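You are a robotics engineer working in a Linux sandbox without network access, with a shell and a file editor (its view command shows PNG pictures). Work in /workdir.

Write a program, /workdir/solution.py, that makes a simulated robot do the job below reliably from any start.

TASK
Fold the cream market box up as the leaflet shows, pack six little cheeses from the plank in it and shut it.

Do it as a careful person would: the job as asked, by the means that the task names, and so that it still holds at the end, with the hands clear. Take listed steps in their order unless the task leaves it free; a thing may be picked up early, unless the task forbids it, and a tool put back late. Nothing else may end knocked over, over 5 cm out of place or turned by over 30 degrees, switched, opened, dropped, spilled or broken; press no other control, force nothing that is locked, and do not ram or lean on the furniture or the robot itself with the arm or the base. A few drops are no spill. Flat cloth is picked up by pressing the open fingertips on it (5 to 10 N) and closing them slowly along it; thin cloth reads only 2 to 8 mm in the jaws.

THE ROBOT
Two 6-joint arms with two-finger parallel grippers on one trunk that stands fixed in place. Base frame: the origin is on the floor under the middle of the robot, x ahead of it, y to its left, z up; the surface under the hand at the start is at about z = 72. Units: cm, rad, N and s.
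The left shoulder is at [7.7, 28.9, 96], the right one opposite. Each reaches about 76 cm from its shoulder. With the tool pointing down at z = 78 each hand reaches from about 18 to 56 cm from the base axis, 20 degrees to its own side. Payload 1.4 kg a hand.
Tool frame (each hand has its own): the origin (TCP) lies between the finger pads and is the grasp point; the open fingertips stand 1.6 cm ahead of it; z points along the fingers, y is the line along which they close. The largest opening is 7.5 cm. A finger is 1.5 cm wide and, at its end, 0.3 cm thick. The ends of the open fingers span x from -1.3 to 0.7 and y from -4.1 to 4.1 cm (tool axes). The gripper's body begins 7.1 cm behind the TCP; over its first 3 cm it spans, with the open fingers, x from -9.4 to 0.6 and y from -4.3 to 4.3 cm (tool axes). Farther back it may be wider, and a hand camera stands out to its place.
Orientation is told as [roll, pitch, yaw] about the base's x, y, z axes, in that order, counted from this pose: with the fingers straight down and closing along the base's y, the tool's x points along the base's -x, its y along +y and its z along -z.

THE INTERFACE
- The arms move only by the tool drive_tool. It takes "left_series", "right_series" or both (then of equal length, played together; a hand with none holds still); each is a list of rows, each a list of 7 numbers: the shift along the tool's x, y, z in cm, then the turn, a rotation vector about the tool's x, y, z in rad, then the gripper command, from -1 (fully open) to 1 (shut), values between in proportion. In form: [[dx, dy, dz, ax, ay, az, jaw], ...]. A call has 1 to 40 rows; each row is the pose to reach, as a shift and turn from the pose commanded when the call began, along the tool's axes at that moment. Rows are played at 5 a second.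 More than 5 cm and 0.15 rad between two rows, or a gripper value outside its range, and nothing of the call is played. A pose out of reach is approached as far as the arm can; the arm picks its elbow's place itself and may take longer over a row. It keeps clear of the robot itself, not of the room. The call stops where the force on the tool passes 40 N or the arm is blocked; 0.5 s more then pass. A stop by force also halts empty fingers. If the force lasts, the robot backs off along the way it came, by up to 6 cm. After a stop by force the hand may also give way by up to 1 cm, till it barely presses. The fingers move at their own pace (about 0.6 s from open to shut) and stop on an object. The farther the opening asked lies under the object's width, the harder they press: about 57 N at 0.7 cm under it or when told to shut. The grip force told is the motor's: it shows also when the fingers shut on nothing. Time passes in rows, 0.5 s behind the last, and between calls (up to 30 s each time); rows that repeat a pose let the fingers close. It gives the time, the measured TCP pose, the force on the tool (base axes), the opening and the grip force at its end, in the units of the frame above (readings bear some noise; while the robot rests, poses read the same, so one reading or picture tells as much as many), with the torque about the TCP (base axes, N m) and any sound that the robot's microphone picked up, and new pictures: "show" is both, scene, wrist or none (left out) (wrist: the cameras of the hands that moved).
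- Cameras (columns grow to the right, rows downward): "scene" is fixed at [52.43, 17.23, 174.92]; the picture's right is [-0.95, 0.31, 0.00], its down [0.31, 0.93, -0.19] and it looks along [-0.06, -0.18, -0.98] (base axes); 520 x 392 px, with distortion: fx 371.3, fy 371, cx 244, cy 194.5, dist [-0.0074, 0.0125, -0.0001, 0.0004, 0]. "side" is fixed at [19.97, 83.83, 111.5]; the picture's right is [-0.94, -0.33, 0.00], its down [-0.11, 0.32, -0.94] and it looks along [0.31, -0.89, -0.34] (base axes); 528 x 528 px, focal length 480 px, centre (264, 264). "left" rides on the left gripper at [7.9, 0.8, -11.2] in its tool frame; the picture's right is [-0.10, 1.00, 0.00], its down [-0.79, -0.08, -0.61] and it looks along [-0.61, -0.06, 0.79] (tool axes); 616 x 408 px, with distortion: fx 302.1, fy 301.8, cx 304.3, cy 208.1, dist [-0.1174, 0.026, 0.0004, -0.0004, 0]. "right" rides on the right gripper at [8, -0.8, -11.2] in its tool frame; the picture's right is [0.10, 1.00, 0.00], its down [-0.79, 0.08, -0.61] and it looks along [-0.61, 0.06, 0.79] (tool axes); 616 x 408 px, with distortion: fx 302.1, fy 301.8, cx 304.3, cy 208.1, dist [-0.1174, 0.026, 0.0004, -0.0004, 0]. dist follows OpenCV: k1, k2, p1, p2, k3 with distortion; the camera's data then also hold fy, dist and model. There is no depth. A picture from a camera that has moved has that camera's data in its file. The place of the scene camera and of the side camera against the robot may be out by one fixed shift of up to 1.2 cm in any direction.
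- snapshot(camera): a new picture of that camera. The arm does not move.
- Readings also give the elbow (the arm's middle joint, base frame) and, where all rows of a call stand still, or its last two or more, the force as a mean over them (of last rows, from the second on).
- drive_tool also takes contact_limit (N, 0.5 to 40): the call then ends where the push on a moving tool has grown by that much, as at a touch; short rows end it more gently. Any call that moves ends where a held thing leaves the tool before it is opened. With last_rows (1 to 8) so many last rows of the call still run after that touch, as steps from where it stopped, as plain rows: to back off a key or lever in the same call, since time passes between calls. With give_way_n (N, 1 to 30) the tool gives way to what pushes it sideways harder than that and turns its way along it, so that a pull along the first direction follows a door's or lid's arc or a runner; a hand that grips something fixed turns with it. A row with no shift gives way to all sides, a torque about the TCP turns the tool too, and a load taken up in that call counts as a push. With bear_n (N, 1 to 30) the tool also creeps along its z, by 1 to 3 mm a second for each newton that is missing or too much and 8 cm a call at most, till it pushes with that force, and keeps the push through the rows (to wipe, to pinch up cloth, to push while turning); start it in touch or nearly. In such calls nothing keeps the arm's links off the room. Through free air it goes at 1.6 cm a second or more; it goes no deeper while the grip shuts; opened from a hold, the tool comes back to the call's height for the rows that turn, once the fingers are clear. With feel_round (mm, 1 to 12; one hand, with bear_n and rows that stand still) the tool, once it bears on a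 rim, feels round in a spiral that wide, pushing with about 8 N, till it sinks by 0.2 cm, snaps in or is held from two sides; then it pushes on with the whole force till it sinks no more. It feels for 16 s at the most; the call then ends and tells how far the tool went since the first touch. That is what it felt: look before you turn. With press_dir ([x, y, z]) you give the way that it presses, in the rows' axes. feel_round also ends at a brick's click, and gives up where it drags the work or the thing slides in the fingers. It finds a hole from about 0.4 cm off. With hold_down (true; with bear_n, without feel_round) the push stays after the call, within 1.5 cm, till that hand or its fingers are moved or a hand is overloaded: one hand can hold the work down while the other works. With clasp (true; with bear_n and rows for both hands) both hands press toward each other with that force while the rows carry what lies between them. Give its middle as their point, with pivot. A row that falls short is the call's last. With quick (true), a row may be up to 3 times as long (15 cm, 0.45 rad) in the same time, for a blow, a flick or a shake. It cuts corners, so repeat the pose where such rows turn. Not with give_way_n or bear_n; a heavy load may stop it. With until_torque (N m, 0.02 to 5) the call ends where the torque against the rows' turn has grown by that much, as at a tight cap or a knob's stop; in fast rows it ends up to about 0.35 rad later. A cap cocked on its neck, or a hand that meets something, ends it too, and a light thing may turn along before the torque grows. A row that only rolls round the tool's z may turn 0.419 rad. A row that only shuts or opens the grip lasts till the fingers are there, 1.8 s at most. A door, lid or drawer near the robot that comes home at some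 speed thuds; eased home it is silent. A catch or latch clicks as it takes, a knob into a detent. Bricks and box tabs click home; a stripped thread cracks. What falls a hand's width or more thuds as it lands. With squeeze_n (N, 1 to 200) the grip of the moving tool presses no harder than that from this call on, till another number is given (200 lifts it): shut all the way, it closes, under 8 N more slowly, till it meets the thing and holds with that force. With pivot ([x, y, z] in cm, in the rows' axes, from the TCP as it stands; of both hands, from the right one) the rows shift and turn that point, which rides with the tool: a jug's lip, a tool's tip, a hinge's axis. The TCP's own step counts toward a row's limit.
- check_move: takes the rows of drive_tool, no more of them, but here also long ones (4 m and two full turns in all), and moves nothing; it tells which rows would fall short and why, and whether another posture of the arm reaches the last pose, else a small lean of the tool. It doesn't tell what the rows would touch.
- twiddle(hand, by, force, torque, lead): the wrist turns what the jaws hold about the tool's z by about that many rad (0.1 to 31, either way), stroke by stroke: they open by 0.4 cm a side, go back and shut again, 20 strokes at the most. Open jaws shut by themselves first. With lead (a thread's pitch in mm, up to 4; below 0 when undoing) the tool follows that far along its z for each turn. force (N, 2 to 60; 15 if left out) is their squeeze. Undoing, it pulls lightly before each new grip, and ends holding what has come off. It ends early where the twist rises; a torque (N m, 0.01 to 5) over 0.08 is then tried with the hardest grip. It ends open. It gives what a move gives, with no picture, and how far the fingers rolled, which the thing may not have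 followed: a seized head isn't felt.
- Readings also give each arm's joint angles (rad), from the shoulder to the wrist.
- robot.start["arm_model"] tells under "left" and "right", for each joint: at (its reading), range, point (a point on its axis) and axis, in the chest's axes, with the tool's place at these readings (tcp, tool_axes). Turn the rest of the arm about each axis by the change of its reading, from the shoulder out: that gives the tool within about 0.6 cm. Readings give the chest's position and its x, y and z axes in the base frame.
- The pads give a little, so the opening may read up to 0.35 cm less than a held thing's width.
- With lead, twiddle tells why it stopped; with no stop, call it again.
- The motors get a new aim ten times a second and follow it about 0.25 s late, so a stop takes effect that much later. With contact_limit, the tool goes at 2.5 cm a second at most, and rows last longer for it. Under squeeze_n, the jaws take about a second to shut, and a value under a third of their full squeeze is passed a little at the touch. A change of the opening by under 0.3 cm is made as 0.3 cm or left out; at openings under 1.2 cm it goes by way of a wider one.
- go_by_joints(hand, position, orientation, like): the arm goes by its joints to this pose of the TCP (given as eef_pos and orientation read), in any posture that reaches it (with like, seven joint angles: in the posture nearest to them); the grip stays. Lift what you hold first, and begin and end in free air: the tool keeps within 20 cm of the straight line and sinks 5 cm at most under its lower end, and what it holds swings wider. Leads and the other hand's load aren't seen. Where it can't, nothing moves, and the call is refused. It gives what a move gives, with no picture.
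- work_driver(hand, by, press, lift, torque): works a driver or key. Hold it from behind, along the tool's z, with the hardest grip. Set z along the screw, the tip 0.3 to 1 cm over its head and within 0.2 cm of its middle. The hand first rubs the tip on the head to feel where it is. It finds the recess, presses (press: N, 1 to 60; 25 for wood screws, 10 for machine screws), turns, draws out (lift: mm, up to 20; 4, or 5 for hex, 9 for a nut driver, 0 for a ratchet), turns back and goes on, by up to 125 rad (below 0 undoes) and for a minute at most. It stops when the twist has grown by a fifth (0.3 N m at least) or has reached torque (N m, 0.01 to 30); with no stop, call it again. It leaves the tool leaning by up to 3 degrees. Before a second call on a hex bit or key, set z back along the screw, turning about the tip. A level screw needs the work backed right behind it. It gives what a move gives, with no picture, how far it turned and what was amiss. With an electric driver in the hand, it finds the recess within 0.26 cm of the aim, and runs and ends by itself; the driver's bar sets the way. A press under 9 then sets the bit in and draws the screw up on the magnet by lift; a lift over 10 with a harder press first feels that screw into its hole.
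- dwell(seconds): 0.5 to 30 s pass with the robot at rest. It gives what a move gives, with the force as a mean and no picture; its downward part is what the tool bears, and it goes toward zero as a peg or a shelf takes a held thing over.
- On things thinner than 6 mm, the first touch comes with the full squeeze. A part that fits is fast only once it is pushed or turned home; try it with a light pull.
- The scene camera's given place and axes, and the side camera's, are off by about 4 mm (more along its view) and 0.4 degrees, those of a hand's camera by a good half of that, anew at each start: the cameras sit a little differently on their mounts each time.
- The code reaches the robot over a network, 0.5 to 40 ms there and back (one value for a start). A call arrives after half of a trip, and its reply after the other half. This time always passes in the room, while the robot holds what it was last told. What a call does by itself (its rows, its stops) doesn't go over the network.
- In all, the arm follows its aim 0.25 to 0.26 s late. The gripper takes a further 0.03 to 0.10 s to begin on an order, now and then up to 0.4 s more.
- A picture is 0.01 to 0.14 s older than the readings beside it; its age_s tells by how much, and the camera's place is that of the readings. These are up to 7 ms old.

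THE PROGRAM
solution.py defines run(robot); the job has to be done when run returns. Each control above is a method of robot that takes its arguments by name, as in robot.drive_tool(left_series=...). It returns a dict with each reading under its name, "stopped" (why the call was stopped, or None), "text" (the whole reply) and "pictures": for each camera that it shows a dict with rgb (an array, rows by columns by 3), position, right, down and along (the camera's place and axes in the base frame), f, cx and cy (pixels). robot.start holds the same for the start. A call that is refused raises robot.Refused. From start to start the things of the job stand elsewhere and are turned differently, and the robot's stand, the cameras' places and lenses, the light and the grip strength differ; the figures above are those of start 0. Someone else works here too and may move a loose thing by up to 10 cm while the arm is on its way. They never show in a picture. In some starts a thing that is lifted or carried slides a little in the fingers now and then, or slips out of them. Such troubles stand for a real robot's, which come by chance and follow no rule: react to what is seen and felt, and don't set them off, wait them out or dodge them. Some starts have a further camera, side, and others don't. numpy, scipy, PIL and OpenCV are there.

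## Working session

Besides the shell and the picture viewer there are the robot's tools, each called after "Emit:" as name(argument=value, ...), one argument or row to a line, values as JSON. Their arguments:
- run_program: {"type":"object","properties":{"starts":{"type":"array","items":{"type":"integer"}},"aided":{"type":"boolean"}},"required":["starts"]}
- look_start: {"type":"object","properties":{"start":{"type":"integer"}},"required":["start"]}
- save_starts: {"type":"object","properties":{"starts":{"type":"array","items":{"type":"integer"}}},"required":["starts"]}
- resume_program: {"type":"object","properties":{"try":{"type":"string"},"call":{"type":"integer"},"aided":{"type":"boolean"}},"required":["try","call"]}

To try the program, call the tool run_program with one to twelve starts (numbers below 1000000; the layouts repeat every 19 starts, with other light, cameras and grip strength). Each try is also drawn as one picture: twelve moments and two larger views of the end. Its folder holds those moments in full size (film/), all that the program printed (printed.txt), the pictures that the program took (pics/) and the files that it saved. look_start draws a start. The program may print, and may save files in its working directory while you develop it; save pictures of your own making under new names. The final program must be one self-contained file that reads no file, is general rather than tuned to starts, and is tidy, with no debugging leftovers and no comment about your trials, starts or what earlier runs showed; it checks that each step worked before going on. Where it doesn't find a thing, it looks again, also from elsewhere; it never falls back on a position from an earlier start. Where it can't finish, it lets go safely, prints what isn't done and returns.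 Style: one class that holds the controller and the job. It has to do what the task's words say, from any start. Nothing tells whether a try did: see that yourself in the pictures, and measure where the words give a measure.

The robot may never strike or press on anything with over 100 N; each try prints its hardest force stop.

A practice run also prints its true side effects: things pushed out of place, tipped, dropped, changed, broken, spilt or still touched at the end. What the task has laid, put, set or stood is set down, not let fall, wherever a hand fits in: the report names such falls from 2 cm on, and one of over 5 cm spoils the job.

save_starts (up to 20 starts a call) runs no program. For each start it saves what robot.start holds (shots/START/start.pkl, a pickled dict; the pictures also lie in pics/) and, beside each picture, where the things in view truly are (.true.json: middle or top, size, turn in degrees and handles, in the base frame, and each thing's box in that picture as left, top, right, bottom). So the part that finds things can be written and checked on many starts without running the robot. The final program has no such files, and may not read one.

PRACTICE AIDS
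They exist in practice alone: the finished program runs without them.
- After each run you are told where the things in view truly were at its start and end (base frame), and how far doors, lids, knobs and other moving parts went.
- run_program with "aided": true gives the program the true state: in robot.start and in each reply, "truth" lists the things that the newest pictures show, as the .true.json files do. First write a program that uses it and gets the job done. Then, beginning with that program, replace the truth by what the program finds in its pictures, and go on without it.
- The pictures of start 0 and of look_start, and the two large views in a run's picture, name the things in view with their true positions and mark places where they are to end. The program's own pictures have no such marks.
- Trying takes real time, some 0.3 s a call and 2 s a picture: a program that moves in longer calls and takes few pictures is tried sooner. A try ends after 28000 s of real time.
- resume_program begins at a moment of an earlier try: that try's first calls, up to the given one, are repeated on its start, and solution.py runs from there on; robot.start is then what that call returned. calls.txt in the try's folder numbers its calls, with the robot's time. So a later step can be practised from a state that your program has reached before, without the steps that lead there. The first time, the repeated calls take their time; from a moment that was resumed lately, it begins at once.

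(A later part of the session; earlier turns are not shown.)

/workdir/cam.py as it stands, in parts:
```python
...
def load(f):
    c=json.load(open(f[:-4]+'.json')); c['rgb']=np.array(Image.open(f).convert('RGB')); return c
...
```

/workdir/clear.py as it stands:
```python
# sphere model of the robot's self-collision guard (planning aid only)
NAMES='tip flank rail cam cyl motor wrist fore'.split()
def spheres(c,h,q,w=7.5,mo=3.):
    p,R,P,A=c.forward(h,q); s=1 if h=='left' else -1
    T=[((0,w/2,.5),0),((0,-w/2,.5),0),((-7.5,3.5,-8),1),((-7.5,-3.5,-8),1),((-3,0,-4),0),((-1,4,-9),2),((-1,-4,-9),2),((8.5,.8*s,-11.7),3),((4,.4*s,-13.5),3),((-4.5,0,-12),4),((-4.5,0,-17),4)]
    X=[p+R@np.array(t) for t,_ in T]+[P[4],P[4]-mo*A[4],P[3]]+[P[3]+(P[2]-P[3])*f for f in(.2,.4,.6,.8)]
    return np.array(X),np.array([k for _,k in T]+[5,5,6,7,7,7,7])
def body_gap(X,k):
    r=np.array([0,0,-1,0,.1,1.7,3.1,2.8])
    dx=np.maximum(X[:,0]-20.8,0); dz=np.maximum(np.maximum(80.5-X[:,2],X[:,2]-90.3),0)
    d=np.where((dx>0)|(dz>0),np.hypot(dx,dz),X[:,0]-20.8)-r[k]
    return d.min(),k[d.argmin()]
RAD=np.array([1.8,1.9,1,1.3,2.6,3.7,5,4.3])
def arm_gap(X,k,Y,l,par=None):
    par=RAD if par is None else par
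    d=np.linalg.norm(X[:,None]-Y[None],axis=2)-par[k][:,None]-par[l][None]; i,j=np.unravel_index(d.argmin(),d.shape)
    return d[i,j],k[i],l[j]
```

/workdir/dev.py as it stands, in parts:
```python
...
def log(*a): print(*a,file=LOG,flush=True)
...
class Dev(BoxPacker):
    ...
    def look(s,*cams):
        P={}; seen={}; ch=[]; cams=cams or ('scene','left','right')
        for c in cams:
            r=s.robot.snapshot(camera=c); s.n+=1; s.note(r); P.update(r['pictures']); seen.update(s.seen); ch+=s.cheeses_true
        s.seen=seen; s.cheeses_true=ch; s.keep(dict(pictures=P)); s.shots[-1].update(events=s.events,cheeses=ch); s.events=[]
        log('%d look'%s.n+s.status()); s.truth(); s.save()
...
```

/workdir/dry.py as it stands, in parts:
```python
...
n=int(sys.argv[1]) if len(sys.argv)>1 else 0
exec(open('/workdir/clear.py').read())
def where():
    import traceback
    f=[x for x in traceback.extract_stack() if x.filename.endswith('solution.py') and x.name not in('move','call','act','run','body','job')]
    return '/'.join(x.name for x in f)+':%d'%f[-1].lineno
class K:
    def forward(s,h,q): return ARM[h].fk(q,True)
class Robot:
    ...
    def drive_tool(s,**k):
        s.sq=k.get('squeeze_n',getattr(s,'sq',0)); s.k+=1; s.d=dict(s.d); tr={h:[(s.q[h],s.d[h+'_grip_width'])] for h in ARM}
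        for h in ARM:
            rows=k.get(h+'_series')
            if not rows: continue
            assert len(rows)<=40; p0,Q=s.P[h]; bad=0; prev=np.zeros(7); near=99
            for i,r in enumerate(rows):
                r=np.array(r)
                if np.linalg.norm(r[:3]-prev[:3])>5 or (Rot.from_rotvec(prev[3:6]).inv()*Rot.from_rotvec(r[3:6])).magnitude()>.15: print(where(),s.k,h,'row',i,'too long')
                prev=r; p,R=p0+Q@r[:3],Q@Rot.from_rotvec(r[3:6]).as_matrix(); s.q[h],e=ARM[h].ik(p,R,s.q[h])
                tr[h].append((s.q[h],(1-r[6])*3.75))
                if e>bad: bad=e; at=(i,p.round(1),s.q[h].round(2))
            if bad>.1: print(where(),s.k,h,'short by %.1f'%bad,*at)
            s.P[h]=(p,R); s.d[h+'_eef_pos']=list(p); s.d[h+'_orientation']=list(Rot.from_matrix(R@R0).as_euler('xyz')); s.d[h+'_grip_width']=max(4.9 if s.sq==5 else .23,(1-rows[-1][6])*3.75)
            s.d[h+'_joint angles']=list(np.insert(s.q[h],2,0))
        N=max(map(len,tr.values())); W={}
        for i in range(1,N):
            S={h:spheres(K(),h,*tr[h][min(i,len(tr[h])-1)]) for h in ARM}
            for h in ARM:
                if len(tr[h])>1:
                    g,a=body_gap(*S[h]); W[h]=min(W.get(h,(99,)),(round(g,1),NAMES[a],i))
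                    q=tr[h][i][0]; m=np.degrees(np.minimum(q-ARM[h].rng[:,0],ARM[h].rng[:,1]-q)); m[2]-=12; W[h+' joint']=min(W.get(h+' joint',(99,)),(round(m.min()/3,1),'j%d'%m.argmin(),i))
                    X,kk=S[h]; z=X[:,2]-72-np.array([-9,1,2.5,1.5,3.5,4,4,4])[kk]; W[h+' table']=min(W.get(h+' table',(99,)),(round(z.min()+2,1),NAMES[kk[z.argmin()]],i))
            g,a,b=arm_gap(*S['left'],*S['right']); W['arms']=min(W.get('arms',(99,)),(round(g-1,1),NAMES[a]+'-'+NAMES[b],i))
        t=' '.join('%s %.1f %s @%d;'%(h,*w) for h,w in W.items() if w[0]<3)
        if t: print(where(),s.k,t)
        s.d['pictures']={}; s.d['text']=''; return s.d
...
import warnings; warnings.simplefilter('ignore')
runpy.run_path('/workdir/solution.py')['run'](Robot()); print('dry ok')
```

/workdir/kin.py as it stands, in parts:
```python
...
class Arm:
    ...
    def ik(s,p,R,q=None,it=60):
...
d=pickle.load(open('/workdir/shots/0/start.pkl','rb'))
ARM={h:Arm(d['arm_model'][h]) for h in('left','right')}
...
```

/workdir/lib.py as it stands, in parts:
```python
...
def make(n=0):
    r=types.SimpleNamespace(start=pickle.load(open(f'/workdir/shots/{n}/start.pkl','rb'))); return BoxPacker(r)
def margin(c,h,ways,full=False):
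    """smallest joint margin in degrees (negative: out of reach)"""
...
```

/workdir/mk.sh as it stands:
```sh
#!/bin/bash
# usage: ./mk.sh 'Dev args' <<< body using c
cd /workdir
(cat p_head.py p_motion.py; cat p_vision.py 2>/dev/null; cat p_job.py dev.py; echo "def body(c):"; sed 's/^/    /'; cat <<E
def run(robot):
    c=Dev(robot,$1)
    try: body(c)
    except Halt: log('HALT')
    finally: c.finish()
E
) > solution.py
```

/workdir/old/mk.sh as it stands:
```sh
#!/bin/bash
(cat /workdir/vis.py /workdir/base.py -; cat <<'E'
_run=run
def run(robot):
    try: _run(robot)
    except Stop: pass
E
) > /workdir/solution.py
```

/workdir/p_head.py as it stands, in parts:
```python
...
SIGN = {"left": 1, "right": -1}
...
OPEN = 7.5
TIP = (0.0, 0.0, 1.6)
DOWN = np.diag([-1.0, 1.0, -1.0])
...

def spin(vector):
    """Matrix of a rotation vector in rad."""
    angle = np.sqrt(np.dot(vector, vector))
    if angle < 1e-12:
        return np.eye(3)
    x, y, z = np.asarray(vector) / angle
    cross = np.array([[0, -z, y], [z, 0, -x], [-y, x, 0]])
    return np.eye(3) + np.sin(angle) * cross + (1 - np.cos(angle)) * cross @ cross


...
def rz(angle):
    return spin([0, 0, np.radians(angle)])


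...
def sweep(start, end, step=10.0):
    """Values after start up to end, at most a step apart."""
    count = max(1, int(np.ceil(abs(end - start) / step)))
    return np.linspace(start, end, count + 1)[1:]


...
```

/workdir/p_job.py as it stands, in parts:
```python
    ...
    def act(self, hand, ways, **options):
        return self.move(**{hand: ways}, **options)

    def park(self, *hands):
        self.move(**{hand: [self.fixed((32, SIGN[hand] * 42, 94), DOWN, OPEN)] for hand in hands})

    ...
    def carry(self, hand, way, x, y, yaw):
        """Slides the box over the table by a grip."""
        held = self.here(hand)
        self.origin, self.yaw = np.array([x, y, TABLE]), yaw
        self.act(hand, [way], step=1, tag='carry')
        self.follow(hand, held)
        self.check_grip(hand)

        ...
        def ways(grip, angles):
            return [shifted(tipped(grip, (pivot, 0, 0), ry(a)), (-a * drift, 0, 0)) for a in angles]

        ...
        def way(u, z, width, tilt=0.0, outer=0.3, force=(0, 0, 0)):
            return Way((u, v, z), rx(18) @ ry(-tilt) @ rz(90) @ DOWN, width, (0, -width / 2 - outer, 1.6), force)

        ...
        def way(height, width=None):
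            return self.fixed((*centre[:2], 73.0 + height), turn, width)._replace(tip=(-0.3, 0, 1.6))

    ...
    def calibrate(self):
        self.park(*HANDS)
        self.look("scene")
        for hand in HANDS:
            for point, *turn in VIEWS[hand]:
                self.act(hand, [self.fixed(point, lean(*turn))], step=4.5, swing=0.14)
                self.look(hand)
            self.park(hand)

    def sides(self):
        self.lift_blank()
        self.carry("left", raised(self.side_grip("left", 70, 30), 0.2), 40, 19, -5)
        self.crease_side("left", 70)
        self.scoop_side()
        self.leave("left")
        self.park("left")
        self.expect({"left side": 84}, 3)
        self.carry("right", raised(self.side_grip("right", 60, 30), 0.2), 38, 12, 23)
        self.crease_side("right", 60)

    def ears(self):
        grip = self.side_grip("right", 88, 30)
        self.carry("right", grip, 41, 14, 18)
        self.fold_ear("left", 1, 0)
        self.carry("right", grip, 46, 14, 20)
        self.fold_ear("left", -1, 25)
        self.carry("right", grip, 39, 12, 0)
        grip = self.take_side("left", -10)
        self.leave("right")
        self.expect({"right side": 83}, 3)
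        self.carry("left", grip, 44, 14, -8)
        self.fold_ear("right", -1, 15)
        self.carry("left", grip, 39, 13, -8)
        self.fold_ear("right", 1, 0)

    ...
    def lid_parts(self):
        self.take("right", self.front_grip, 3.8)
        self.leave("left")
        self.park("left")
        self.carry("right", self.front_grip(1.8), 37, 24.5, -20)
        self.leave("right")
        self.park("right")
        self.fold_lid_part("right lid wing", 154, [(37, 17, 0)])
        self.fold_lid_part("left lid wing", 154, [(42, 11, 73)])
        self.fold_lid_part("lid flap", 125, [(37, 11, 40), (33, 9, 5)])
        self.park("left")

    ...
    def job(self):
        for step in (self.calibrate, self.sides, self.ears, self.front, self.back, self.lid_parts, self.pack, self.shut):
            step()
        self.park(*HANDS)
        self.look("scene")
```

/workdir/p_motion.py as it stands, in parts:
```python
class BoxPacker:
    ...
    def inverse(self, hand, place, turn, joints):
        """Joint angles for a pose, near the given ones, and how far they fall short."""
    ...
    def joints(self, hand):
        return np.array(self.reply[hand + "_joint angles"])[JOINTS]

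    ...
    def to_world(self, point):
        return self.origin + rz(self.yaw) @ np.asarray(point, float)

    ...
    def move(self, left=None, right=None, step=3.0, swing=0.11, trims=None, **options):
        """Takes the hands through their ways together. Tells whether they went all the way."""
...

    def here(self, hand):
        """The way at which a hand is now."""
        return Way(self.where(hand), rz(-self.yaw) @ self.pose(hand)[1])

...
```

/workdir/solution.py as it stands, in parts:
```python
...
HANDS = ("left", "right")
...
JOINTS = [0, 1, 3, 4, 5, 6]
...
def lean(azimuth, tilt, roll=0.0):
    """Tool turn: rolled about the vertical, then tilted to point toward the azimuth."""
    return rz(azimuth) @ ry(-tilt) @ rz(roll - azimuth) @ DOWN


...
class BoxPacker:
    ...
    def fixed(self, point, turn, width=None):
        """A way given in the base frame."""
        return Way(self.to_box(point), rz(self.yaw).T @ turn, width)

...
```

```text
calibrate:621 14 right joint -4.0 j2 @3; right table -10.2 flank @3;
calibrate:621 16 right short by 36.0 12 [45.9  1.2 86.4] [ 0.74  2.06  0.03  1.54  1.58 -1.1 ]
calibrate:621 16 right joint -4.0 j2 @1; right table -10.8 flank @8;
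calibrate:621 18 right short by 40.7 5 [43.6 10.8 85.3] [ 0.83  2.06  0.03  1.54  1.47 -0.39]
calibrate:621 18 right 2.8 fore @6; right joint -4.0 j2 @1; right table -10.8 flank @1;
calibrate/park:311 20 right short by 39.9 18 [ 33.3 -41.3  95.4] [-0.35  2.06  0.03  1.54  1.56 -0.29]
calibrate/park:311 20 right joint -4.0 j2 @1; right table -10.7 flank @1;
sides/lift_blank:386 21 right short by 39.2 0 [ 33.9 -38.5  94.6] [-0.28  2.06  0.03  1.54  1.53 -0.31]
sides/lift_blank:386 21 right joint -4.0 j2 @1; right table -10.8 flank @11;
sides/lift_blank:388 25 right short by 32.2 0 [41.8  3.3 80.1] [ 0.76  2.06  0.03  1.54  1.43 -0.76]
sides/lift_blank:388 25 right joint -4.0 j2 @1; right table -10.8 flank @1;
sides/lift_blank:398 33 right short by 35.1 19 [40.4 -6.2 86.5] [ 0.61  2.06  0.03  1.54  1.37 -0.91]
sides/lift_blank:398 33 right joint -4.0 j2 @1; right table -10.8 flank @1;
sides/crease_side:407 36 left table 2.5 rail @16;
sides/scoop_side:417 39 right short by 40.0 17 [37.3  3.7 81.9] [0.66 2.06 0.03 1.54 1.35 1.1 ]
sides/scoop_side:417 39 right joint -4.0 j2 @1; right table -10.8 flank @18;
sides/scoop_side:419 43 right short by 39.6 0 [37.3  3.7 80.8] [0.67 2.06 0.03 1.54 1.4  1.1 ]
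sides/scoop_side:419 43 right 1.7 fore @15; right joint -4.0 j2 @1; right table -10.9 rail @15;
sides/scoop_side/pinch:315 44 right short by 34.3 2 [38.3  9.8 74.4] [0.88 2.06 0.03 1.54 1.76 1.11]
sides/scoop_side/pinch:315 44 right 1.7 fore @1; right joint -4.0 j2 @1; right table -10.9 rail @1;
sides/carry:352 47 right short by 34.3 0 [38.8  8.9 74.5] [0.83 2.06 0.03 1.54 1.68 1.  ]
sides/carry:352 47 right 2.7 fore @1; right joint -4.0 j2 @1; right table -10.8 flank @2;
sides/crease_side:407 48 right short by 31.2 0 [42.   3.3 74.6] [0.62 2.06 0.03 1.54 1.3  0.44]
sides/crease_side:407 48 right -3.1 fore @18; right joint -4.0 j2 @1; right table -10.8 flank @6;
sides/crease_side:409 50 right short by 30.3 11 [41.1  4.2 74.4] [0.8  2.06 0.03 1.54 1.75 0.43]
sides/crease_side:409 50 right -2.8 fore @1; right joint -4.0 j2 @1; right table -10.8 flank @11;
ears/carry:352 51 right short by 31.7 2 [43.3  6.1 74.7] [0.8  2.06 0.03 1.54 1.79 0.52]
ears/carry:352 51 right joint -4.0 j2 @1; right table -10.8 flank @1;
ears/fold_ear:440 58 left joint 2.5 j5 @25;
ears/carry:352 62 right short by 34.4 5 [48.7  6.1 74.7] [0.72 2.06 0.03 1.54 1.74 0.41]
ears/carry:352 62 right joint -4.0 j2 @1; right table -10.8 flank @1;
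ears/fold_ear:436 63 left joint 1.7 j5 @10;
ears/fold_ear:438 67 left joint 1.7 j5 @1;
ears/fold_ear/pinch:315 68 left joint 1.6 j5 @1;
ears/carry:352 73 right short by 33.7 0 [47.8  5.9 74.7] [0.73 2.06 0.03 1.54 1.76 0.45]
ears/carry:352 73 right 1.6 fore @11; right joint -4.0 j2 @1; right table -11.0 rail @11;
ears/leave:346 81 right short by 32.4 7 [38.2  3.8 81.6] [0.88 2.06 0.03 1.54 1.97 0.92]
ears/leave:346 81 right 1.6 fore @1; right joint -4.0 j2 @1; right table -11.0 rail @1;
ears/fold_ear:436 83 right short by 33.5 13 [34.7  4.9 81.7] [ 0.97  2.06  0.03  1.54  1.67 -0.51]
ears/fold_ear:436 83 right -1.1 fore @25; right joint -4.0 j2 @1; right table -11.5 rail @25;
ears/fold_ear:438 87 right short by 31.2 0 [32.6  6.5 80.4] [ 0.99  2.06  0.03  1.54  1.44 -1.66]
ears/fold_ear:438 87 right -1.0 fore @1; right joint -4.0 j2 @1; right table -11.5 rail @1;
ears/fold_ear/pinch:315 88 right short by 28.6 2 [32.7  6.5 76.1] [ 0.97  2.06  0.03  1.54  1.41 -1.67]
ears/fold_ear/pinch:315 88 right -0.7 fore @1; right joint -4.0 j2 @1; right table -11.6 rail @1;
ears/fold_ear:440 89 right short by 29.2 14 [36.5  8.6 76.9] [ 0.87  2.06  0.03  1.54  1.4  -0.34]
ears/fold_ear:440 89 right -1.1 fore @2; right joint -4.0 j2 @1; right table -11.5 rail @1;
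ears/fold_ear:443 91 right short by 29.2 6 [36.7  8.6 76.9] [ 0.87  2.06  0.03  1.54  1.4  -0.3 ]
ears/fold_ear:443 91 right 1.6 fore @8; right joint -4.0 j2 @1; right table -10.8 flank @8;
ears/fold_ear:444 92 right short by 32.4 6 [36.1  7.2 82.5] [ 0.87  2.06  0.03  1.54  1.41 -0.4 ]
ears/fold_ear:444 92 right 1.4 fore @1; right joint -4.0 j2 @1; right table -10.8 flank @1;
ears/fold_ear:436 94 right short by 32.7 13 [48.1  2.6 82.1] [0.52 2.06 0.03 1.54 1.3  0.72]
ears/fold_ear:436 94 right 2.5 fore @1; right joint -4.0 j2 @1; right table -10.7 flank @1;
ears/fold_ear:438 98 right short by 31.6 0 [48.1  2.6 80.6] [0.52 2.06 0.03 1.54 1.3  0.72]
ears/fold_ear:438 98 right joint -4.0 j2 @1; right table -10.4 flank @1;
ears/fold_ear/pinch:315 99 right short by 28.4 2 [48.1  2.2 76.1] [0.5  2.06 0.03 1.54 1.24 0.71]
ears/fold_ear/pinch:315 99 right joint -4.0 j2 @1; right table -10.2 flank @1;
ears/fold_ear:440 100 right short by 31.0 12 [45.9  5.5 76.8] [ 0.68  2.06  0.03  1.54  1.35 -0.32]
ears/fold_ear:440 100 right joint -4.0 j2 @1; right table -11.4 rail @25;
ears/fold_ear:443 102 right short by 30.8 7 [44.5  5.8 76.9] [ 0.74  2.06  0.03  1.54  1.37 -0.7 ]
ears/fold_ear:443 102 right joint -4.0 j2 @1; right table -11.3 rail @1;
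ears/fold_ear:444 103 right short by 34.0 6 [44.3  4.3 82.5] [ 0.73  2.06  0.03  1.54  1.38 -0.72]
ears/fold_ear:444 103 right joint -4.0 j2 @1; right table -10.8 flank @1;
front/take_side/take:331 105 right short by 33.6 0 [43.8  4.3 82.5] [ 0.72  2.06  0.03  1.54  1.38 -0.61]
front/take_side/take:331 105 right joint -4.0 j2 @1; right table -10.8 flank @1;
front/take_side/take:333 109 right short by 26.2 0 [37.8  3.2 80.8] [0.63 2.06 0.03 1.54 1.22 0.63]
front/take_side/take:333 109 right joint -4.0 j2 @1; right table -10.0 flank @1;
front/take_side/take/pinch:315 110 right short by 21.8 1 [37.8  3.2 75.3] [0.63 2.06 0.03 1.54 1.22 0.64]
front/take_side/take/pinch:315 110 right joint -4.0 j2 @1; right table -10.0 flank @1;
front/take_side:340 111 right short by 22.1 2 [37.6  4.  75.2] [0.7  2.06 0.03 1.54 1.41 0.73]
front/take_side:340 111 right joint -4.0 j2 @1; right table -10.6 flank @3;
front/pitch:454 112 right short by 32.7 15 [42.3  3.6 79.5] [0.94 2.06 0.03 1.54 2.33 0.86]
front/pitch:454 112 right 0.2 fore @16; right joint -4.0 j2 @1; right table -11.0 rail @12;
front/pitch:456 114 right short by 32.6 0 [42.1  3.6 79.4] [0.92 2.06 0.03 1.54 2.26 0.86]
front/pitch:456 114 right 0.7 fore @1; right joint -4.0 j2 @1; right table -11.0 rail @1;
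front/leave:346 115 right short by 28.0 7 [37.6  3.9 82.2] [0.7  2.06 0.03 1.54 1.41 0.73]
front/leave:346 115 right joint -4.0 j2 @1; right table -10.6 flank @1;
front:658 116 right short by 33.0 7 [35.4 -7.  87.6] [ 0.56  2.06  0.03  1.54  1.28 -0.19]
front:658 116 right joint -4.0 j2 @1; right table -10.7 flank @8;
front/roll_front:485 118 right short by 35.1 7 [28.5  9.9 85.6] [ 1.1   2.06  0.03  1.54  1.6  -0.37]
front/roll_front:485 118 right -4.0 fore @8; right joint -4.0 j2 @1; right table -10.7 flank @1;
front/roll_front:488 122 right short by 34.1 0 [28.5  9.9 84.3] [ 1.1   2.06  0.03  1.54  1.6  -0.37]
front/roll_front:488 122 right -4.0 fore @1; right joint -4.0 j2 @1; right table -10.5 flank @1;
front/roll_front:489 123 right short by 35.2 12 [39.1  9.8 81.7] [ 0.95  2.06  0.03  1.54  1.69 -0.48]
front/roll_front:489 123 right -3.6 fore @1; right joint -4.0 j2 @1; right table -10.5 flank @1;
front/roll_front:490 124 right short by 35.6 0 [39.5  9.7 82.3] [ 0.93  2.06  0.03  1.54  1.64 -0.49]
front/roll_front:490 124 right 0.4 fore @1; right joint -4.0 j2 @1; right table -10.8 flank @4;
front/roll_front:492 125 right short by 30.7 0 [40.2  8.4 78.9] [ 0.82  2.06  0.03  1.54  1.35 -0.64]
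front/roll_front:492 125 right 2.8 fore @2; right joint -4.0 j2 @1; right table -10.8 flank @1;
front/roll_front:494 126 right short by 28.5 0 [39.5  7.9 76.8] [ 0.83  2.06  0.03  1.54  1.36 -0.65]
front/roll_front:494 126 right 2.8 fore @1; right joint -4.0 j2 @1; right table -10.8 flank @1;
front/roll_front:495 127 right short by 28.5 1 [41.3  9.2 73.8] [ 0.82  2.06  0.03  1.54  1.36 -0.66]
front/roll_front:495 127 right 2.9 fore @1; right joint -4.0 j2 @1; right table -10.8 flank @1;
front/roll_front:496 128 right short by 28.8 0 [40.4  9.7 74. ] [ 0.84  2.06  0.03  1.54  1.36 -0.65]
front/roll_front:496 128 right 2.5 fore @1; right joint -4.0 j2 @1; right table -10.8 flank @1;
front/roll_front:497 129 right short by 31.0 5 [40.6 10.  77. ] [ 0.84  2.06  0.03  1.54  1.36 -0.65]
front/roll_front:497 129 right 2.6 fore @1; right joint -4.0 j2 @1; right table -10.8 flank @1;
front/roll_front:498 130 right short by 31.0 1 [40.6 10.  77. ] [ 0.84  2.06  0.03  1.54  1.36 -0.65]
front/roll_front:498 130 right 2.6 fore @1; right joint -4.0 j2 @1; right table -10.8 flank @1;
front/roll_front:499 131 right short by 30.4 23 [40.6 10.  76. ] [ 0.84  2.06  0.03  1.54  1.36 -0.65]
front/roll_front:499 131 right 2.1 fore @12; right joint -4.0 j2 @1; right table -10.8 flank @1;
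front/roll_front:500 132 right short by 33.4 5 [40.6 10.  80.5] [ 0.84  2.06  0.03  1.54  1.35 -0.65]
front/roll_front:500 132 right 2.6 fore @1; right joint -4.0 j2 @1; right table -10.8 flank @1;
front/roll_front:501 133 right short by 33.5 32 [40.8 10.1 81.6] [0.78 2.06 0.03 1.54 1.33 0.07]
front/roll_front:501 133 right 2.7 fore @1; right joint -4.0 j2 @1; right table -10.8 flank @1;
front:661 134 right short by 34.0 7 [ 40.  -11.5  89.5] [0.47 2.06 0.03 1.54 1.55 0.17]
front:661 134 right joint -4.0 j2 @1; right table -10.4 flank @1;
back/leave:346 135 left joint 2.0 j3 @8;
lid_parts/take:331 146 right short by 35.2 12 [40.9  7.7 82.7] [ 0.74  2.06  0.03  1.54  1.15 -0.72]
lid_parts/take:331 146 right joint -4.0 j2 @1; right table -10.8 flank @8;
lid_parts/take:333 150 right short by 34.5 0 [40.9  7.7 81.7] [ 0.74  2.06  0.03  1.54  1.15 -0.71]
lid_parts/take:333 150 right joint -4.0 j2 @1; right table -10.5 rail @1;
lid_parts/take/pinch:315 151 right short by 30.6 1 [40.9  7.7 75.7] [ 0.74  2.06  0.03  1.54  1.16 -0.71]
lid_parts/take/pinch:315 151 right joint -4.0 j2 @1; right table -10.5 rail @1;
lid_parts/carry:352 154 right short by 36.1 19 [28.  22.8 75. ] [1.17 2.06 0.03 1.54 1.56 0.02]
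lid_parts/carry:352 154 right -5.8 fore @20; right joint -4.0 j2 @1; right table -10.8 flank @6;
lid_parts/leave:346 155 right short by 40.0 7 [28.1 22.8 82.1] [1.17 2.06 0.03 1.54 1.56 0.02]
lid_parts/leave:346 155 right -5.8 fore @1; right joint -4.0 j2 @1; right table -10.1 flank @1;
lid_parts/park:311 156 right short by 39.9 21 [ 33.3 -41.3  95.4] [-0.35  2.06  0.03  1.54  1.56 -0.29]
lid_parts/park:311 156 right -5.1 fore @1; right joint -4.0 j2 @1; right table -10.5 flank @18;
lid_parts/fold_lid_part:518 157 left joint 1.5 j4 @15;
lid_parts/fold_lid_part:520 161 left joint 1.5 j4 @1; left table 2.5 cam @4;
lid_parts/fold_lid_part/pinch:315 162 left joint 2.1 j4 @1;
lid_parts/fold_lid_part:522 163 left joint 2.4 j4 @1;
lid_parts/fold_lid_part:523 164 left table 0.9 rail @22;
lid_parts/fold_lid_part:526 166 left table 2.1 rail @1;
lid_parts/fold_lid_part:520 174 left table 1.3 cam @4;
lid_parts/fold_lid_part/pinch:315 175 left table 2.2 cam @1;
lid_parts/fold_lid_part:523 177 left table 0.8 rail @22;
lid_parts/fold_lid_part:526 179 left table 1.9 rail @1;
lid_parts/fold_lid_part:530 182 left joint 2.8 j5 @7;
pack/take_cheese:541 201 right short by 39.1 0 [ 33.6 -38.6  94.3] [-0.29  2.06  0.03  1.54  1.52 -0.32]
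pack/take_cheese:541 201 right joint -4.0 j2 @1; right table -10.8 flank @4;
pack/take_cheese:543 203 right short by 29.9 0 [36.9 -8.7 81. ] [ 0.53  2.06  0.03  1.54  1.28 -0.59]
pack/take_cheese:543 203 right joint -4.0 j2 @1; right table -10.7 flank @1;
pack/take_cheese:544 204 right short by 25.1 0 [36.9 -8.7 74.7] [ 0.53  2.06  0.03  1.54  1.28 -0.58]
pack/take_cheese:544 204 right joint -4.0 j2 @1; right table -10.7 flank @1;
pack/take_cheese:545 205 right short by 29.0 3 [36.9 -8.7 79.9] [ 0.53  2.06  0.03  1.54  1.28 -0.59]
pack/take_cheese:545 205 right joint -4.0 j2 @1; right table -10.7 flank @1;
pack/put_cheese:556 207 right short by 33.1 6 [36.7  9.9 80.9] [ 0.86  2.06  0.03  1.54  1.24 -0.7 ]
pack/put_cheese:556 207 right 2.1 fore @7; right joint -4.0 j2 @1; right table -10.7 flank @1;
pack/put_cheese:558 209 right short by 32.5 0 [36.7  9.9 80.1] [ 0.86  2.06  0.03  1.54  1.24 -0.7 ]
pack/put_cheese:558 209 right 2.1 fore @1; right joint -4.0 j2 @1; right table -10.6 flank @1;
pack/put_cheese:559 210 right short by 29.3 0 [36.6  9.9 75.4] [ 0.86  2.06  0.03  1.54  1.24 -0.7 ]
pack/put_cheese:559 210 right 1.9 fore @3; right joint -4.0 j2 @1; right table -10.6 flank @1;
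pack/put_cheese:560 211 right short by 34.2 11 [36.7  9.9 82.4] [ 0.86  2.06  0.03  1.54  1.24 -0.7 ]
pack/put_cheese:560 211 right 1.9 fore @1; right joint -4.0 j2 @1; right table -10.6 flank @1;
pack/take_cheese:541 212 right short by 33.4 0 [36.7  7.2 82.4] [ 0.82  2.06  0.03  1.54  1.25 -0.68]
pack/take_cheese:541 212 right 2.9 fore @1; right joint -4.0 j2 @1; right table -10.7 flank @3;
pack/take_cheese:543 214 right short by 29.9 0 [ 37.  -17.2  81. ] [ 0.31  2.06  0.03  1.54  1.27 -0.6 ]
pack/take_cheese:543 214 right joint -4.0 j2 @1; right table -10.7 flank @1;
pack/take_cheese:544 215 right short by 25.0 0 [ 37.  -17.2  74.7] [ 0.31  2.06  0.03  1.54  1.27 -0.6 ]
pack/take_cheese:544 215 right joint -4.0 j2 @1; right table -10.7 flank @1;
pack/take_cheese:545 216 right short by 28.9 3 [ 37.  -17.2  79.9] [ 0.31  2.06  0.03  1.54  1.27 -0.6 ]
pack/take_cheese:545 216 right joint -4.0 j2 @1; right table -10.7 flank @1;
pack/put_cheese:556 218 right short by 35.7 11 [36.  16.  80.9] [ 0.95  2.06  0.03  1.54  1.28 -0.61]
pack/put_cheese:556 218 right 0.0 fore @12; right joint -4.0 j2 @1; right table -10.8 flank @4;
pack/put_cheese:558 220 right short by 35.2 0 [36.  16.  80.1] [ 0.95  2.06  0.03  1.54  1.28 -0.61]
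pack/put_cheese:558 220 right -0.0 fore @1; right joint -4.0 j2 @1; right table -10.7 flank @1;
pack/put_cheese:559 221 right short by 32.2 0 [35.9 15.9 75.3] [ 0.95  2.06  0.03  1.54  1.28 -0.61]
pack/put_cheese:559 221 right -0.0 fore @1; right joint -4.0 j2 @1; right table -10.7 flank @1;
pack/put_cheese:560 222 right short by 36.5 11 [36.1 15.5 82.4] [ 0.94  2.06  0.03  1.54  1.27 -0.62]
pack/put_cheese:560 222 right -0.0 fore @1; right joint -4.0 j2 @1; right table -10.7 flank @1;
pack/take_cheese:541 223 right short by 35.7 0 [37.1 12.8 82.4] [ 0.9   2.06  0.03  1.54  1.28 -0.6 ]
pack/take_cheese:541 223 right 1.2 fore @1; right joint -4.0 j2 @1; right table -10.7 flank @1;
pack/take_cheese:543 225 right short by 31.4 0 [45.1 -8.7 81. ] [ 0.44  2.06  0.03  1.54  1.29 -0.57]
pack/take_cheese:543 225 right joint -4.0 j2 @1; right table -10.7 flank @1;
pack/take_cheese:544 226 right short by 26.8 0 [45.1 -8.7 74.7] [ 0.44  2.06  0.03  1.54  1.29 -0.56]
pack/take_cheese:544 226 right joint -4.0 j2 @1; right table -10.7 flank @1;
pack/take_cheese:545 227 right short by 30.5 3 [45.1 -8.7 79.9] [ 0.44  2.06  0.03  1.54  1.29 -0.57]
pack/take_cheese:545 227 right joint -4.0 j2 @1; right table -10.7 flank @1;
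pack/put_cheese:556 229 right short by 31.0 5 [37.4  3.7 80.9] [ 0.75  2.06  0.03  1.54  1.2  -0.82]
pack/put_cheese:556 229 right joint -4.0 j2 @1; right table -10.7 flank @1;
pack/put_cheese:558 231 right short by 30.4 0 [37.4  3.7 80.2] [ 0.75  2.06  0.03  1.54  1.2  -0.82]
pack/put_cheese:558 231 right joint -4.0 j2 @1; right table -10.7 rail @1;
pack/put_cheese:559 232 right short by 26.9 0 [37.3  3.8 75.4] [ 0.76  2.06  0.03  1.54  1.2  -0.81]
pack/put_cheese:559 232 right joint -4.0 j2 @1; right table -10.7 rail @1;
pack/put_cheese:560 233 right short by 32.3 11 [37.4  4.2 82.4] [ 0.76  2.06  0.03  1.54  1.2  -0.81]
pack/put_cheese:560 233 right joint -4.0 j2 @1; right table -10.7 rail @1;
pack/take_cheese:541 234 right short by 32.0 0 [38.3  1.5 82.4] [ 0.7   2.06  0.03  1.54  1.21 -0.78]
pack/take_cheese:541 234 right joint -4.0 j2 @1; right table -10.7 flank @6;
pack/take_cheese:543 236 right short by 30.5 0 [ 45.2 -17.2  81. ] [ 0.25  2.06  0.03  1.54  1.28 -0.58]
pack/take_cheese:543 236 right joint -4.0 j2 @1; right table -10.7 flank @1;
pack/take_cheese:544 237 right short by 25.8 0 [ 45.2 -17.2  74.7] [ 0.26  2.06  0.03  1.54  1.29 -0.57]
pack/take_cheese:544 237 right joint -4.0 j2 @1; right table -10.7 flank @1;
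pack/take_cheese:545 238 right short by 29.6 3 [ 45.2 -17.2  79.9] [ 0.25  2.06  0.03  1.54  1.28 -0.58]
pack/take_cheese:545 238 right joint -4.0 j2 @1; right table -10.7 flank @1;
pack/put_cheese:556 240 right short by 29.9 10 [30.2  9.3 81. ] [ 0.91  2.06  0.03  1.54  1.12 -0.63]
pack/put_cheese:556 240 right 0.9 fore @11; right joint -4.0 j2 @1; right table -10.7 flank @1;
pack/put_cheese:558 242 right short by 29.3 0 [30.2  9.3 80.2] [ 0.91  2.06  0.03  1.54  1.12 -0.63]
pack/put_cheese:558 242 right 0.9 fore @1; right joint -4.0 j2 @1; right table -10.4 flank @4;
pack/put_cheese:559 243 right short by 26.1 0 [30.4  9.3 75.8] [ 0.91  2.06  0.03  1.54  1.12 -0.63]
pack/put_cheese:559 243 right 1.0 fore @1; right joint -4.0 j2 @1; right table -10.4 flank @1;
pack/put_cheese:560 244 right short by 31.1 11 [30.2  9.3 82.5] [ 0.91  2.06  0.03  1.54  1.12 -0.64]
pack/put_cheese:560 244 right 0.9 fore @7; right joint -4.0 j2 @1; right table -10.4 flank @7;
pack/take_cheese:541 245 right short by 35.3 9 [53.3 -8.8 82.4] [ 0.38  2.06  0.03  1.54  1.3  -0.55]
pack/take_cheese:541 245 right 2.3 fore @1; right joint -4.0 j2 @1; right table -10.7 flank @7;
pack/take_cheese:543 247 right short by 34.4 0 [53.3 -8.8 81. ] [ 0.38  2.06  0.03  1.54  1.3  -0.55]
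pack/take_cheese:543 247 right joint -4.0 j2 @1; right table -10.8 flank @5;
pack/take_cheese:544 248 right short by 30.3 0 [53.3 -8.8 74.7] [ 0.38  2.06  0.03  1.54  1.3  -0.55]
pack/take_cheese:544 248 right joint -4.0 j2 @1; right table -10.8 flank @1;
pack/take_cheese:545 249 right short by 33.6 3 [53.3 -8.8 79.9] [ 0.38  2.06  0.03  1.54  1.3  -0.55]
pack/take_cheese:545 249 right joint -4.0 j2 @1; right table -10.8 flank @1;
pack/put_cheese:556 251 right short by 33.0 0 [51.4 -6.7 80. ] [ 0.42  2.06  0.03  1.54  1.29 -0.55]
pack/put_cheese:556 251 right -1.3 fore @12; right joint -4.0 j2 @1; right table -10.7 flank @1;
pack/put_cheese:558 253 right short by 31.9 0 [29.5 15.5 80.2] [ 1.    2.06  0.03  1.54  1.15 -0.53]
pack/put_cheese:558 253 right -1.3 fore @1; right joint -4.0 j2 @1; right table -10.6 flank @1;
pack/put_cheese:559 254 right short by 28.9 0 [29.7 15.3 75.8] [ 0.99  2.06  0.03  1.54  1.15 -0.53]
pack/put_cheese:559 254 right -1.2 fore @1; right joint -4.0 j2 @1; right table -10.6 flank @1;
pack/put_cheese:560 255 right short by 33.3 11 [29.6 15.  82.5] [ 0.99  2.06  0.03  1.54  1.15 -0.54]
pack/put_cheese:560 255 right -1.1 fore @6; right joint -4.0 j2 @1; right table -10.5 flank @1;
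pack/take_cheese:541 256 right short by 34.1 13 [ 53.4 -17.2  82.4] [ 0.22  2.06  0.03  1.54  1.29 -0.56]
pack/take_cheese:541 256 right 0.1 fore @1; right joint -4.0 j2 @1; right table -10.7 flank @6;
pack/take_cheese:543 258 right short by 33.1 0 [ 53.4 -17.2  81. ] [ 0.22  2.06  0.03  1.54  1.29 -0.56]
pack/take_cheese:543 258 right joint -4.0 j2 @1; right table -10.7 flank @1;
pack/take_cheese:544 259 right short by 28.8 0 [ 53.4 -17.2  74.7] [ 0.22  2.06  0.03  1.54  1.3  -0.55]
pack/take_cheese:544 259 right joint -4.0 j2 @1; right table -10.7 flank @1;
pack/take_cheese:545 260 right short by 32.3 3 [ 53.4 -17.2  79.9] [ 0.22  2.06  0.03  1.54  1.29 -0.56]
pack/take_cheese:545 260 right joint -4.0 j2 @1; right table -10.7 flank @1;
pack/put_cheese:556 262 right short by 31.5 0 [ 51.4 -15.4  80. ] [ 0.26  2.06  0.03  1.54  1.27 -0.59]
pack/put_cheese:556 262 right joint -4.0 j2 @1; right table -10.7 flank @1;
pack/put_cheese:558 264 right short by 27.5 0 [30.9  3.1 80.2] [ 0.8   2.06  0.03  1.54  1.09 -0.76]
pack/put_cheese:558 264 right joint -4.0 j2 @1; right table -10.7 rail @1;
pack/put_cheese:559 265 right short by 24.0 0 [31.1  3.3 75.9] [ 0.8   2.06  0.03  1.54  1.09 -0.76]
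pack/put_cheese:559 265 right joint -4.0 j2 @1; right table -10.7 rail @1;
pack/put_cheese:560 266 right short by 29.5 11 [30.9  3.6 82.5] [ 0.81  2.06  0.03  1.54  1.09 -0.76]
pack/put_cheese:560 266 right joint -4.0 j2 @1; right table -10.7 rail @1;
shut/take:331 267 right short by 32.9 1 [26.6  4.1 83.7] [ 0.92  2.06  0.03  1.54  1.17 -0.64]
shut/take:331 267 right 0.7 fore @2; right joint -4.0 j2 @1; right table -10.6 rail @1;
shut/take:333 271 right short by 31.7 0 [26.6  4.1 82.2] [ 0.93  2.06  0.03  1.54  1.18 -0.64]
shut/take:333 271 right 0.5 fore @1; right joint -4.0 j2 @1; right table -10.5 flank @1;
shut/take/pinch:315 272 right short by 27.6 2 [26.6  4.1 76.7] [ 0.93  2.06  0.03  1.54  1.19 -0.63]
shut/take/pinch:315 272 right 0.5 fore @1; right joint -4.0 j2 @1; right table -10.5 flank @1;
shut/carry:352 273 right short by 27.4 0 [27.6  4.  76.7] [ 0.9   2.06  0.03  1.54  1.16 -0.7 ]
shut/carry:352 273 right 1.1 fore @1; right joint -4.0 j2 @1; right table -11.6 rail @9;
shut/leave:346 280 right short by 28.6 5 [37.4  3.  80.8] [ 0.68  2.06  0.03  1.54  0.98 -1.38]
shut/leave:346 280 right joint -4.0 j2 @1; right table -11.6 rail @1;
shut:592 284 right short by 36.4 4 [31.5  5.8 81.1] [ 0.91  2.06  0.03  1.54  1.28 -0.85]
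shut:592 284 right 0.5 fore @6; right joint -4.0 j2 @1; right table -11.6 rail @1;
shut:597 289 arms -1.2 tip-wrist @6;
shut:598 290 right short by 35.7 5 [31.7  5.9 80.1] [ 0.92  2.06  0.03  1.54  1.31 -0.86]
shut:598 290 right 0.6 fore @4; right joint -4.0 j2 @1; right table -10.6 rail @1; arms -1.2 tip-wrist @1;
shut:602 294 arms -2.0 tip-wrist @2;
shut:603 295 right short by 34.9 0 [32.1  6.1 80.1] [ 0.9   2.06  0.03  1.54  1.25 -0.91]
shut:603 295 right 1.2 fore @1; right joint -4.0 j2 @1; right table -11.1 rail @2; arms -2.4 tip-wrist @1;
shut:604 296 arms -3.0 tip-wrist @2;
shut:605 297 arms -2.9 tip-wrist @1;
shut:606 298 right short by 35.3 3 [31.9  6.1 79.4] [ 0.92  2.06  0.03  1.54  1.3  -0.86]
shut:606 298 right 0.7 fore @4; right joint -4.0 j2 @1; right table -11.6 rail @16; arms -4.7 tip-wrist @4;
park:311 305 right short by 39.9 18 [ 33.3 -41.4  95.4] [-0.36  2.06  0.03  1.54  1.55 -0.29]
park:311 305 right joint -4.0 j2 @1; right table -11.5 rail @1;
dry ok
```

```bash
cd /workdir && python3 - <<'E'
s=open('/workdir/dry.py').read()
s=s.replace("s.q[h],e=ARM[h].ik(p,R,s.q[h])","s.q[h],e=ARM[h].ik(p,R,s.q[h] if s.q[h][2]>.25 else np.r_[s.q[h][0],.9,1.1,1.2,s.q[h][4:]])")
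s=s.replace("class K:","OUT={}\ndef say(key,worst,*a):\n    if key not in OUT or worst<OUT[key][0]: OUT[key]=(worst,' '.join(map(str,a)))\nclass K:")
s=s.replace("print(where(),s.k,h,'row',i,'too long')","say(where()+' long',0,s.k,h,i)").replace("print(where(),s.k,h,'short by %.1f'%bad,*at)","say(where()+' short',-bad,s.k,h,'by %.1f'%bad,*at)")
s=s.replace("if t: print(where(),s.k,t)","if t: say(where(),min(w[0] for w in W.values()),s.k,t)").replace("if w[0]<3)","if w[0]<LIM)").replace("exec(open('/workdir/clear.py')","LIM=float(sys.argv[2]) if len(sys.argv)>2 else 3\nexec(open('/workdir/clear.py')")
s=s.replace("runpy.run_path('/workdir/solution.py')['run'](Robot()); print('dry ok')","try: runpy.run_path('/workdir/solution.py')['run'](Robot()); print('dry ok')\nfinally:\n    for k,v in list(OUT.items())[:32]: print(k,v[1])")
open('/workdir/dry.py','w').write(s)
E
cat > tmp/views.py <<'E'
exec(open('/workdir/lib.py').read()); exec(open('/workdir/clear.py').read())
c=make(0); rng=np.random.default_rng(0)
import pickle,glob
for h in HANDS:
    def jac(q):
        p,R,P,A=c.forward(h,q); return np.vstack([np.cross(A,p-P).T,20*A.T])
    work=[np.array(s['reply'][h+'_joint angles'])[JOINTS] for s in pickle.load(open('/workdir/runs/062_start0/state.pkl','rb')).values() if s['reply'][h+'_eef_pos'][2]<80]
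    W=sum(jac(q)[:3].T@jac(q)[:3] for q in work)/len(work)
    cand=[]
    while len(cand)<500:
        pt=np.round([rng.uniform(30,56),rng.uniform(-8,32),rng.uniform(83,95)]); t=np.round([rng.uniform(-18,18),rng.uniform(0,9),rng.uniform(-12,12)])*(10,5,10)
        R=lean(*t); cam=pt+R@[8,0,-12.8]; d=R@[-.61,0,.79]; hit=cam+d*(72-cam[2])/d[2]
        if d[2]>-.62 or abs(hit[0]-47)>9 or abs(hit[1]-15)>7: continue
        m,_,q=margin(c,h,[c.fixed(pt,R)],True)
        if m<14 or q[2]<.55: continue
        X,k=spheres(c,h,q)
        if body_gap(X,k)[0]<6 or X[1:,2].min()<82: continue
        cand.append((pt,t,q,cam[2]-72))
    def cost(S):
        H=np.diag(1/np.r_[[.04]*6,.6,.6,.01,[.005]*3]**2)
        for pt,t,q,z in S:
            R=lean(*t); J=np.zeros((6,12)); J[:,:6]=jac(q); J[:2,6:8]=np.eye(2); J[:,8]=np.r_[np.cross([0,0,1],pt-(45,15,72)),0,0,20]; J[3:,9:]=20*R; J[:3,9:]=np.cross(R.T,R@[-8,0,12.8]).T
            H=H+J.T@J/.12**2
        return np.trace(W@np.linalg.inv(H)[:6,:6])**.5
    S=[max(cand,key=lambda x:x[3]-.15*x[1][1])]
    for k in range(4): S.append(min(cand,key=lambda x:cost(S+[x]))); print(h,len(S),round(cost(S),2))
    for pt,t,q,z in S: print((tuple(map(int,pt)),*map(int,t)),q,round(z))
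E
python3 tmp/views.py
```

```text
left 2 0.48
left 3 0.4
left 4 0.37
left 5 0.36
((36, 31, 95), 80, 0, -60) [ 0.09  0.2   1.67  1.28  1.57 -0.96] 36
((32, -1, 90), -20, 25, 50) [0.86 0.16 1.98 0.62 1.78 1.69] 28
((55, 10, 92), -90, 40, 90) [0.1  0.95 0.9  1.21 0.88 1.7 ] 35
((36, 30, 94), 0, 45, -110) [ 0.25 -0.6   2.68  0.3   1.75 -1.74] 33
((52, 15, 85), 60, 25, -100) [ 0.55  0.98  0.96  1.21  2.01 -1.19] 28
right 2 0.52
right 3 0.44
right 4 0.41
right 5 0.39
((37, -6, 93), -20, 5, 90) [ 0.78  0.55  1.26  1.29  1.65 -0.8 ] 34
((45, 23, 86), 70, 35, -50) [0.81 1.17 0.65 0.75 1.34 1.75] 27
((31, 5, 93), 90, 45, -20) [0.63 0.27 1.95 0.38 0.96 1.15] 32
((46, 7, 85), -10, 30, 80) [ 0.93  1.18  0.56  1.15  2.03 -0.52] 24
((33, -5, 88), 10, 25, 90) [ 0.97  0.25  1.96  0.62  1.88 -0.65] 27
```

```bash
cd /workdir && python3 - <<'E'
s=open('/workdir/p_head.py').read()
a=s.index('VIEWS = '); b=s.index('\n\n\ndef spin')
s=s[:a]+'''VIEWS = {"left": [((32, 18, 95), 0, 0, 0), ((32, 0, 90), -20, 25, 50), ((54, 10, 91), -90, 35, 70),
                  ((52, 15, 85), 60, 25, -100), ((37, 29, 92), 0, 40, -100)],
         "right": [((36, -5, 93), 0, 3, 55), ((33, -5, 88), 10, 25, 90), ((46, 7, 85), -10, 30, 80),
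                   ((44, 21, 86), 70, 35, -40), ((32, 5, 91), 90, 42, -20)]}'''+s[b:]
open('/workdir/p_head.py','w').write(s)
E
./mk.sh 'known=0' <<'E'
c.job()
E
python3 dry.py 0
```

```text
dry ok
calibrate:621 short 9 left by 10.9 10 [53.6 12.6 89.4] [0.31 1.19 0.43 1.39 1.45 0.05]
calibrate:621 20 right joint -2.5 j2 @1;
calibrate:621 long 22 right 0
sides/crease_side:407 40 left table 2.5 rail @16;
sides/scoop_side:417 43 right 1.2 cam @18;
sides/scoop_side:419 47 right 1.2 cam @1;
ears/fold_ear:440 62 left joint 2.6 j5 @25;
ears/fold_ear:436 67 left joint 1.7 j5 @10;
ears/fold_ear:438 71 left joint 1.7 j5 @1;
ears/fold_ear/pinch:315 72 left joint 1.6 j5 @1;
ears/carry:352 77 arms 2.4 flank-motor @11;
ears/take_side/take:331 78 arms 2.5 flank-motor @1;
front/roll_front:488 126 right 2.8 flank @5;
front/roll_front:490 128 arms 2.3 fore-motor @7;
front/roll_front:492 129 arms 2.7 fore-motor @1;
front/roll_front:497 133 arms 2.6 fore-motor @6;
front/roll_front:498 134 arms 2.6 fore-motor @1;
front/roll_front:499 135 right table 1.4 rail @12; arms 2.9 fore-motor @24;
front/roll_front:500 136 arms 1.9 fore-motor @6;
front/roll_front:501 137 arms 1.8 fore-motor @1;
back/leave:346 139 left joint 2.0 j3 @8;
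lid_parts/park:311 160 right 1.8 cam @4;
lid_parts/fold_lid_part:518 161 left joint 1.5 j4 @15;
lid_parts/fold_lid_part:520 178 left table 1.3 cam @4;
lid_parts/fold_lid_part/pinch:315 166 left joint 2.1 j4 @1;
lid_parts/fold_lid_part:522 167 left joint 2.4 j4 @1;
lid_parts/fold_lid_part:523 181 left table 0.8 rail @22;
lid_parts/fold_lid_part:526 183 left table 1.9 rail @1;
lid_parts/fold_lid_part:530 186 left joint 2.8 j5 @7;
shut/take:333 275 right 1.6 flank @4;
shut/take/pinch:315 276 right 1.6 flank @1;
shut/carry:352 277 right 2.5 flank @1;
```

```bash
cd /workdir && python3 - <<'E'
s=open('/workdir/p_motion.py').read()
s=s.replace('''    def here(''','''    def posture(self, hand, way):
        """Joint angles for a way, and how far they fall short of it."""
        turn = rz(self.yaw) @ way.turn
        place = self.to_world(way.point) - turn @ np.array(way.tip, float)
        return self.inverse(hand, place, turn, np.array([0.5, 0.7, 1.3, 1.1, 1.57, 0.0]))

    def swing_to(self, hand, way):
        """Ways that lead to a far one by even joint motion."""
        start, end = self.joints(hand) + self.offsets[hand], self.posture(hand, way)[0]
        poses = [self.forward(hand, start + part * (end - start))
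                 for part in sweep(0, 1, 0.08 / max(0.08, np.abs(end - start).max()))[:-1]]
        return [self.fixed(place + turn @ np.array(TIP), turn, way.width) for place, turn, _, _ in poses] + [way]

    def travel(self, **ways):
        self.move(**{hand: self.swing_to(hand, way) for hand, way in ways.items()}, step=4.5, swing=0.14)

    def here(''')
open('/workdir/p_motion.py','w').write(s)
s=open('/workdir/p_job.py').read()
s=s.replace("self.move(**{hand: [self.fixed((32, SIGN[hand] * 42, 94), DOWN, OPEN)] for hand in hands})","self.travel(**{hand: self.fixed((36, SIGN[hand] * 42, 94), DOWN, OPEN) for hand in hands})")
s=s.replace("self.act(hand, [self.fixed(point, lean(*turn))], step=4.5, swing=0.14)","self.travel(**{hand: self.fixed(point, lean(*turn))})")
s=s.replace("0.2), 40, 19, -5)","0.2), 42, 19, 3)")
s=s.replace('self.carry("right", grip, 39, 12, 0)','self.carry("right", grip, 39, 12, 4)')
s=s.replace('self.carry("right", grip, 46, 14, 20)','self.carry("right", grip, 46, 14, 22)')
s=s.replace('[(37, 11, 40), (33, 9, 5)]','[(37, 11, 40), (34.5, 9, 5)]')
open('/workdir/p_job.py','w').write(s)
E
./mk.sh 'known=0' <<'E'
c.job()
E
python3 dry.py 0 2.2; for i in 4 12 14 15 16; do echo "-- $i"; python3 dry.py $i 2.2 | grep lift_blank; done
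```

```text
dry ok
front/roll_front:515 135 right table 1.4 rail @12;
front/roll_front:516 136 arms 1.9 fore-motor @6;
front/roll_front:517 137 arms 1.8 fore-motor @1;
back/leave:362 139 left joint 2.0 j3 @8;
lid_parts/fold_lid_part:534 161 left joint 1.5 j4 @14;
lid_parts/fold_lid_part:536 178 left table 1.3 cam @4;
lid_parts/fold_lid_part/pinch:331 166 left joint 2.1 j4 @1;
lid_parts/fold_lid_part:539 181 left table 0.8 rail @22;
lid_parts/fold_lid_part:542 183 left table 1.9 rail @1;
shut:619 299 arms 1.0 tip-tip @9;
shut:620 300 arms 0.8 tip-tip @1;
shut:621 301 arms 1.5 tip-tip @1;
-- 4
sides/lift_blank:409 32 left 0.2 wrist @2;
sides/lift_blank/pinch:331 33 left 0.2 wrist @1;
sides/lift_blank:411 34 left 1.6 wrist @1;
sides/lift_blank:415 38 left 0.8 wrist @6;
-- 12
-- 14
sides/lift_blank:404 29 right table 2.1 cam @12;
sides/lift_blank:409 32 left -0.8 wrist @2;
sides/lift_blank/pinch:331 33 left -0.8 wrist @1;
sides/lift_blank:411 34 left 0.9 wrist @1; left joint 2.1 j2 @1;
sides/lift_blank:415 38 left -0.1 wrist @6;
-- 15
-- 16
sides/lift_blank:406 short 31 left by 0.4 16 [45.8 29.3 81.5] [-0.28  1.23  0.9   1.54  0.62 -0.8 ]
sides/lift_blank:406 31 left joint 0.0 j3 @17;
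```

```bash
cd /workdir && ./mk.sh 'known=0' <<'E'
try: c.job()
except Failed as e: log('FAILED',e); c.look()
E
python3 dry.py 5 1
```

```text
dry ok
lid_parts/fold_lid_part:539 181 left table 0.8 rail @22;
shut:619 299 arms -0.1 tip-tip @9;
shut:620 300 arms -0.3 tip-tip @1;
shut:621 301 arms 0.6 tip-tip @1;
```

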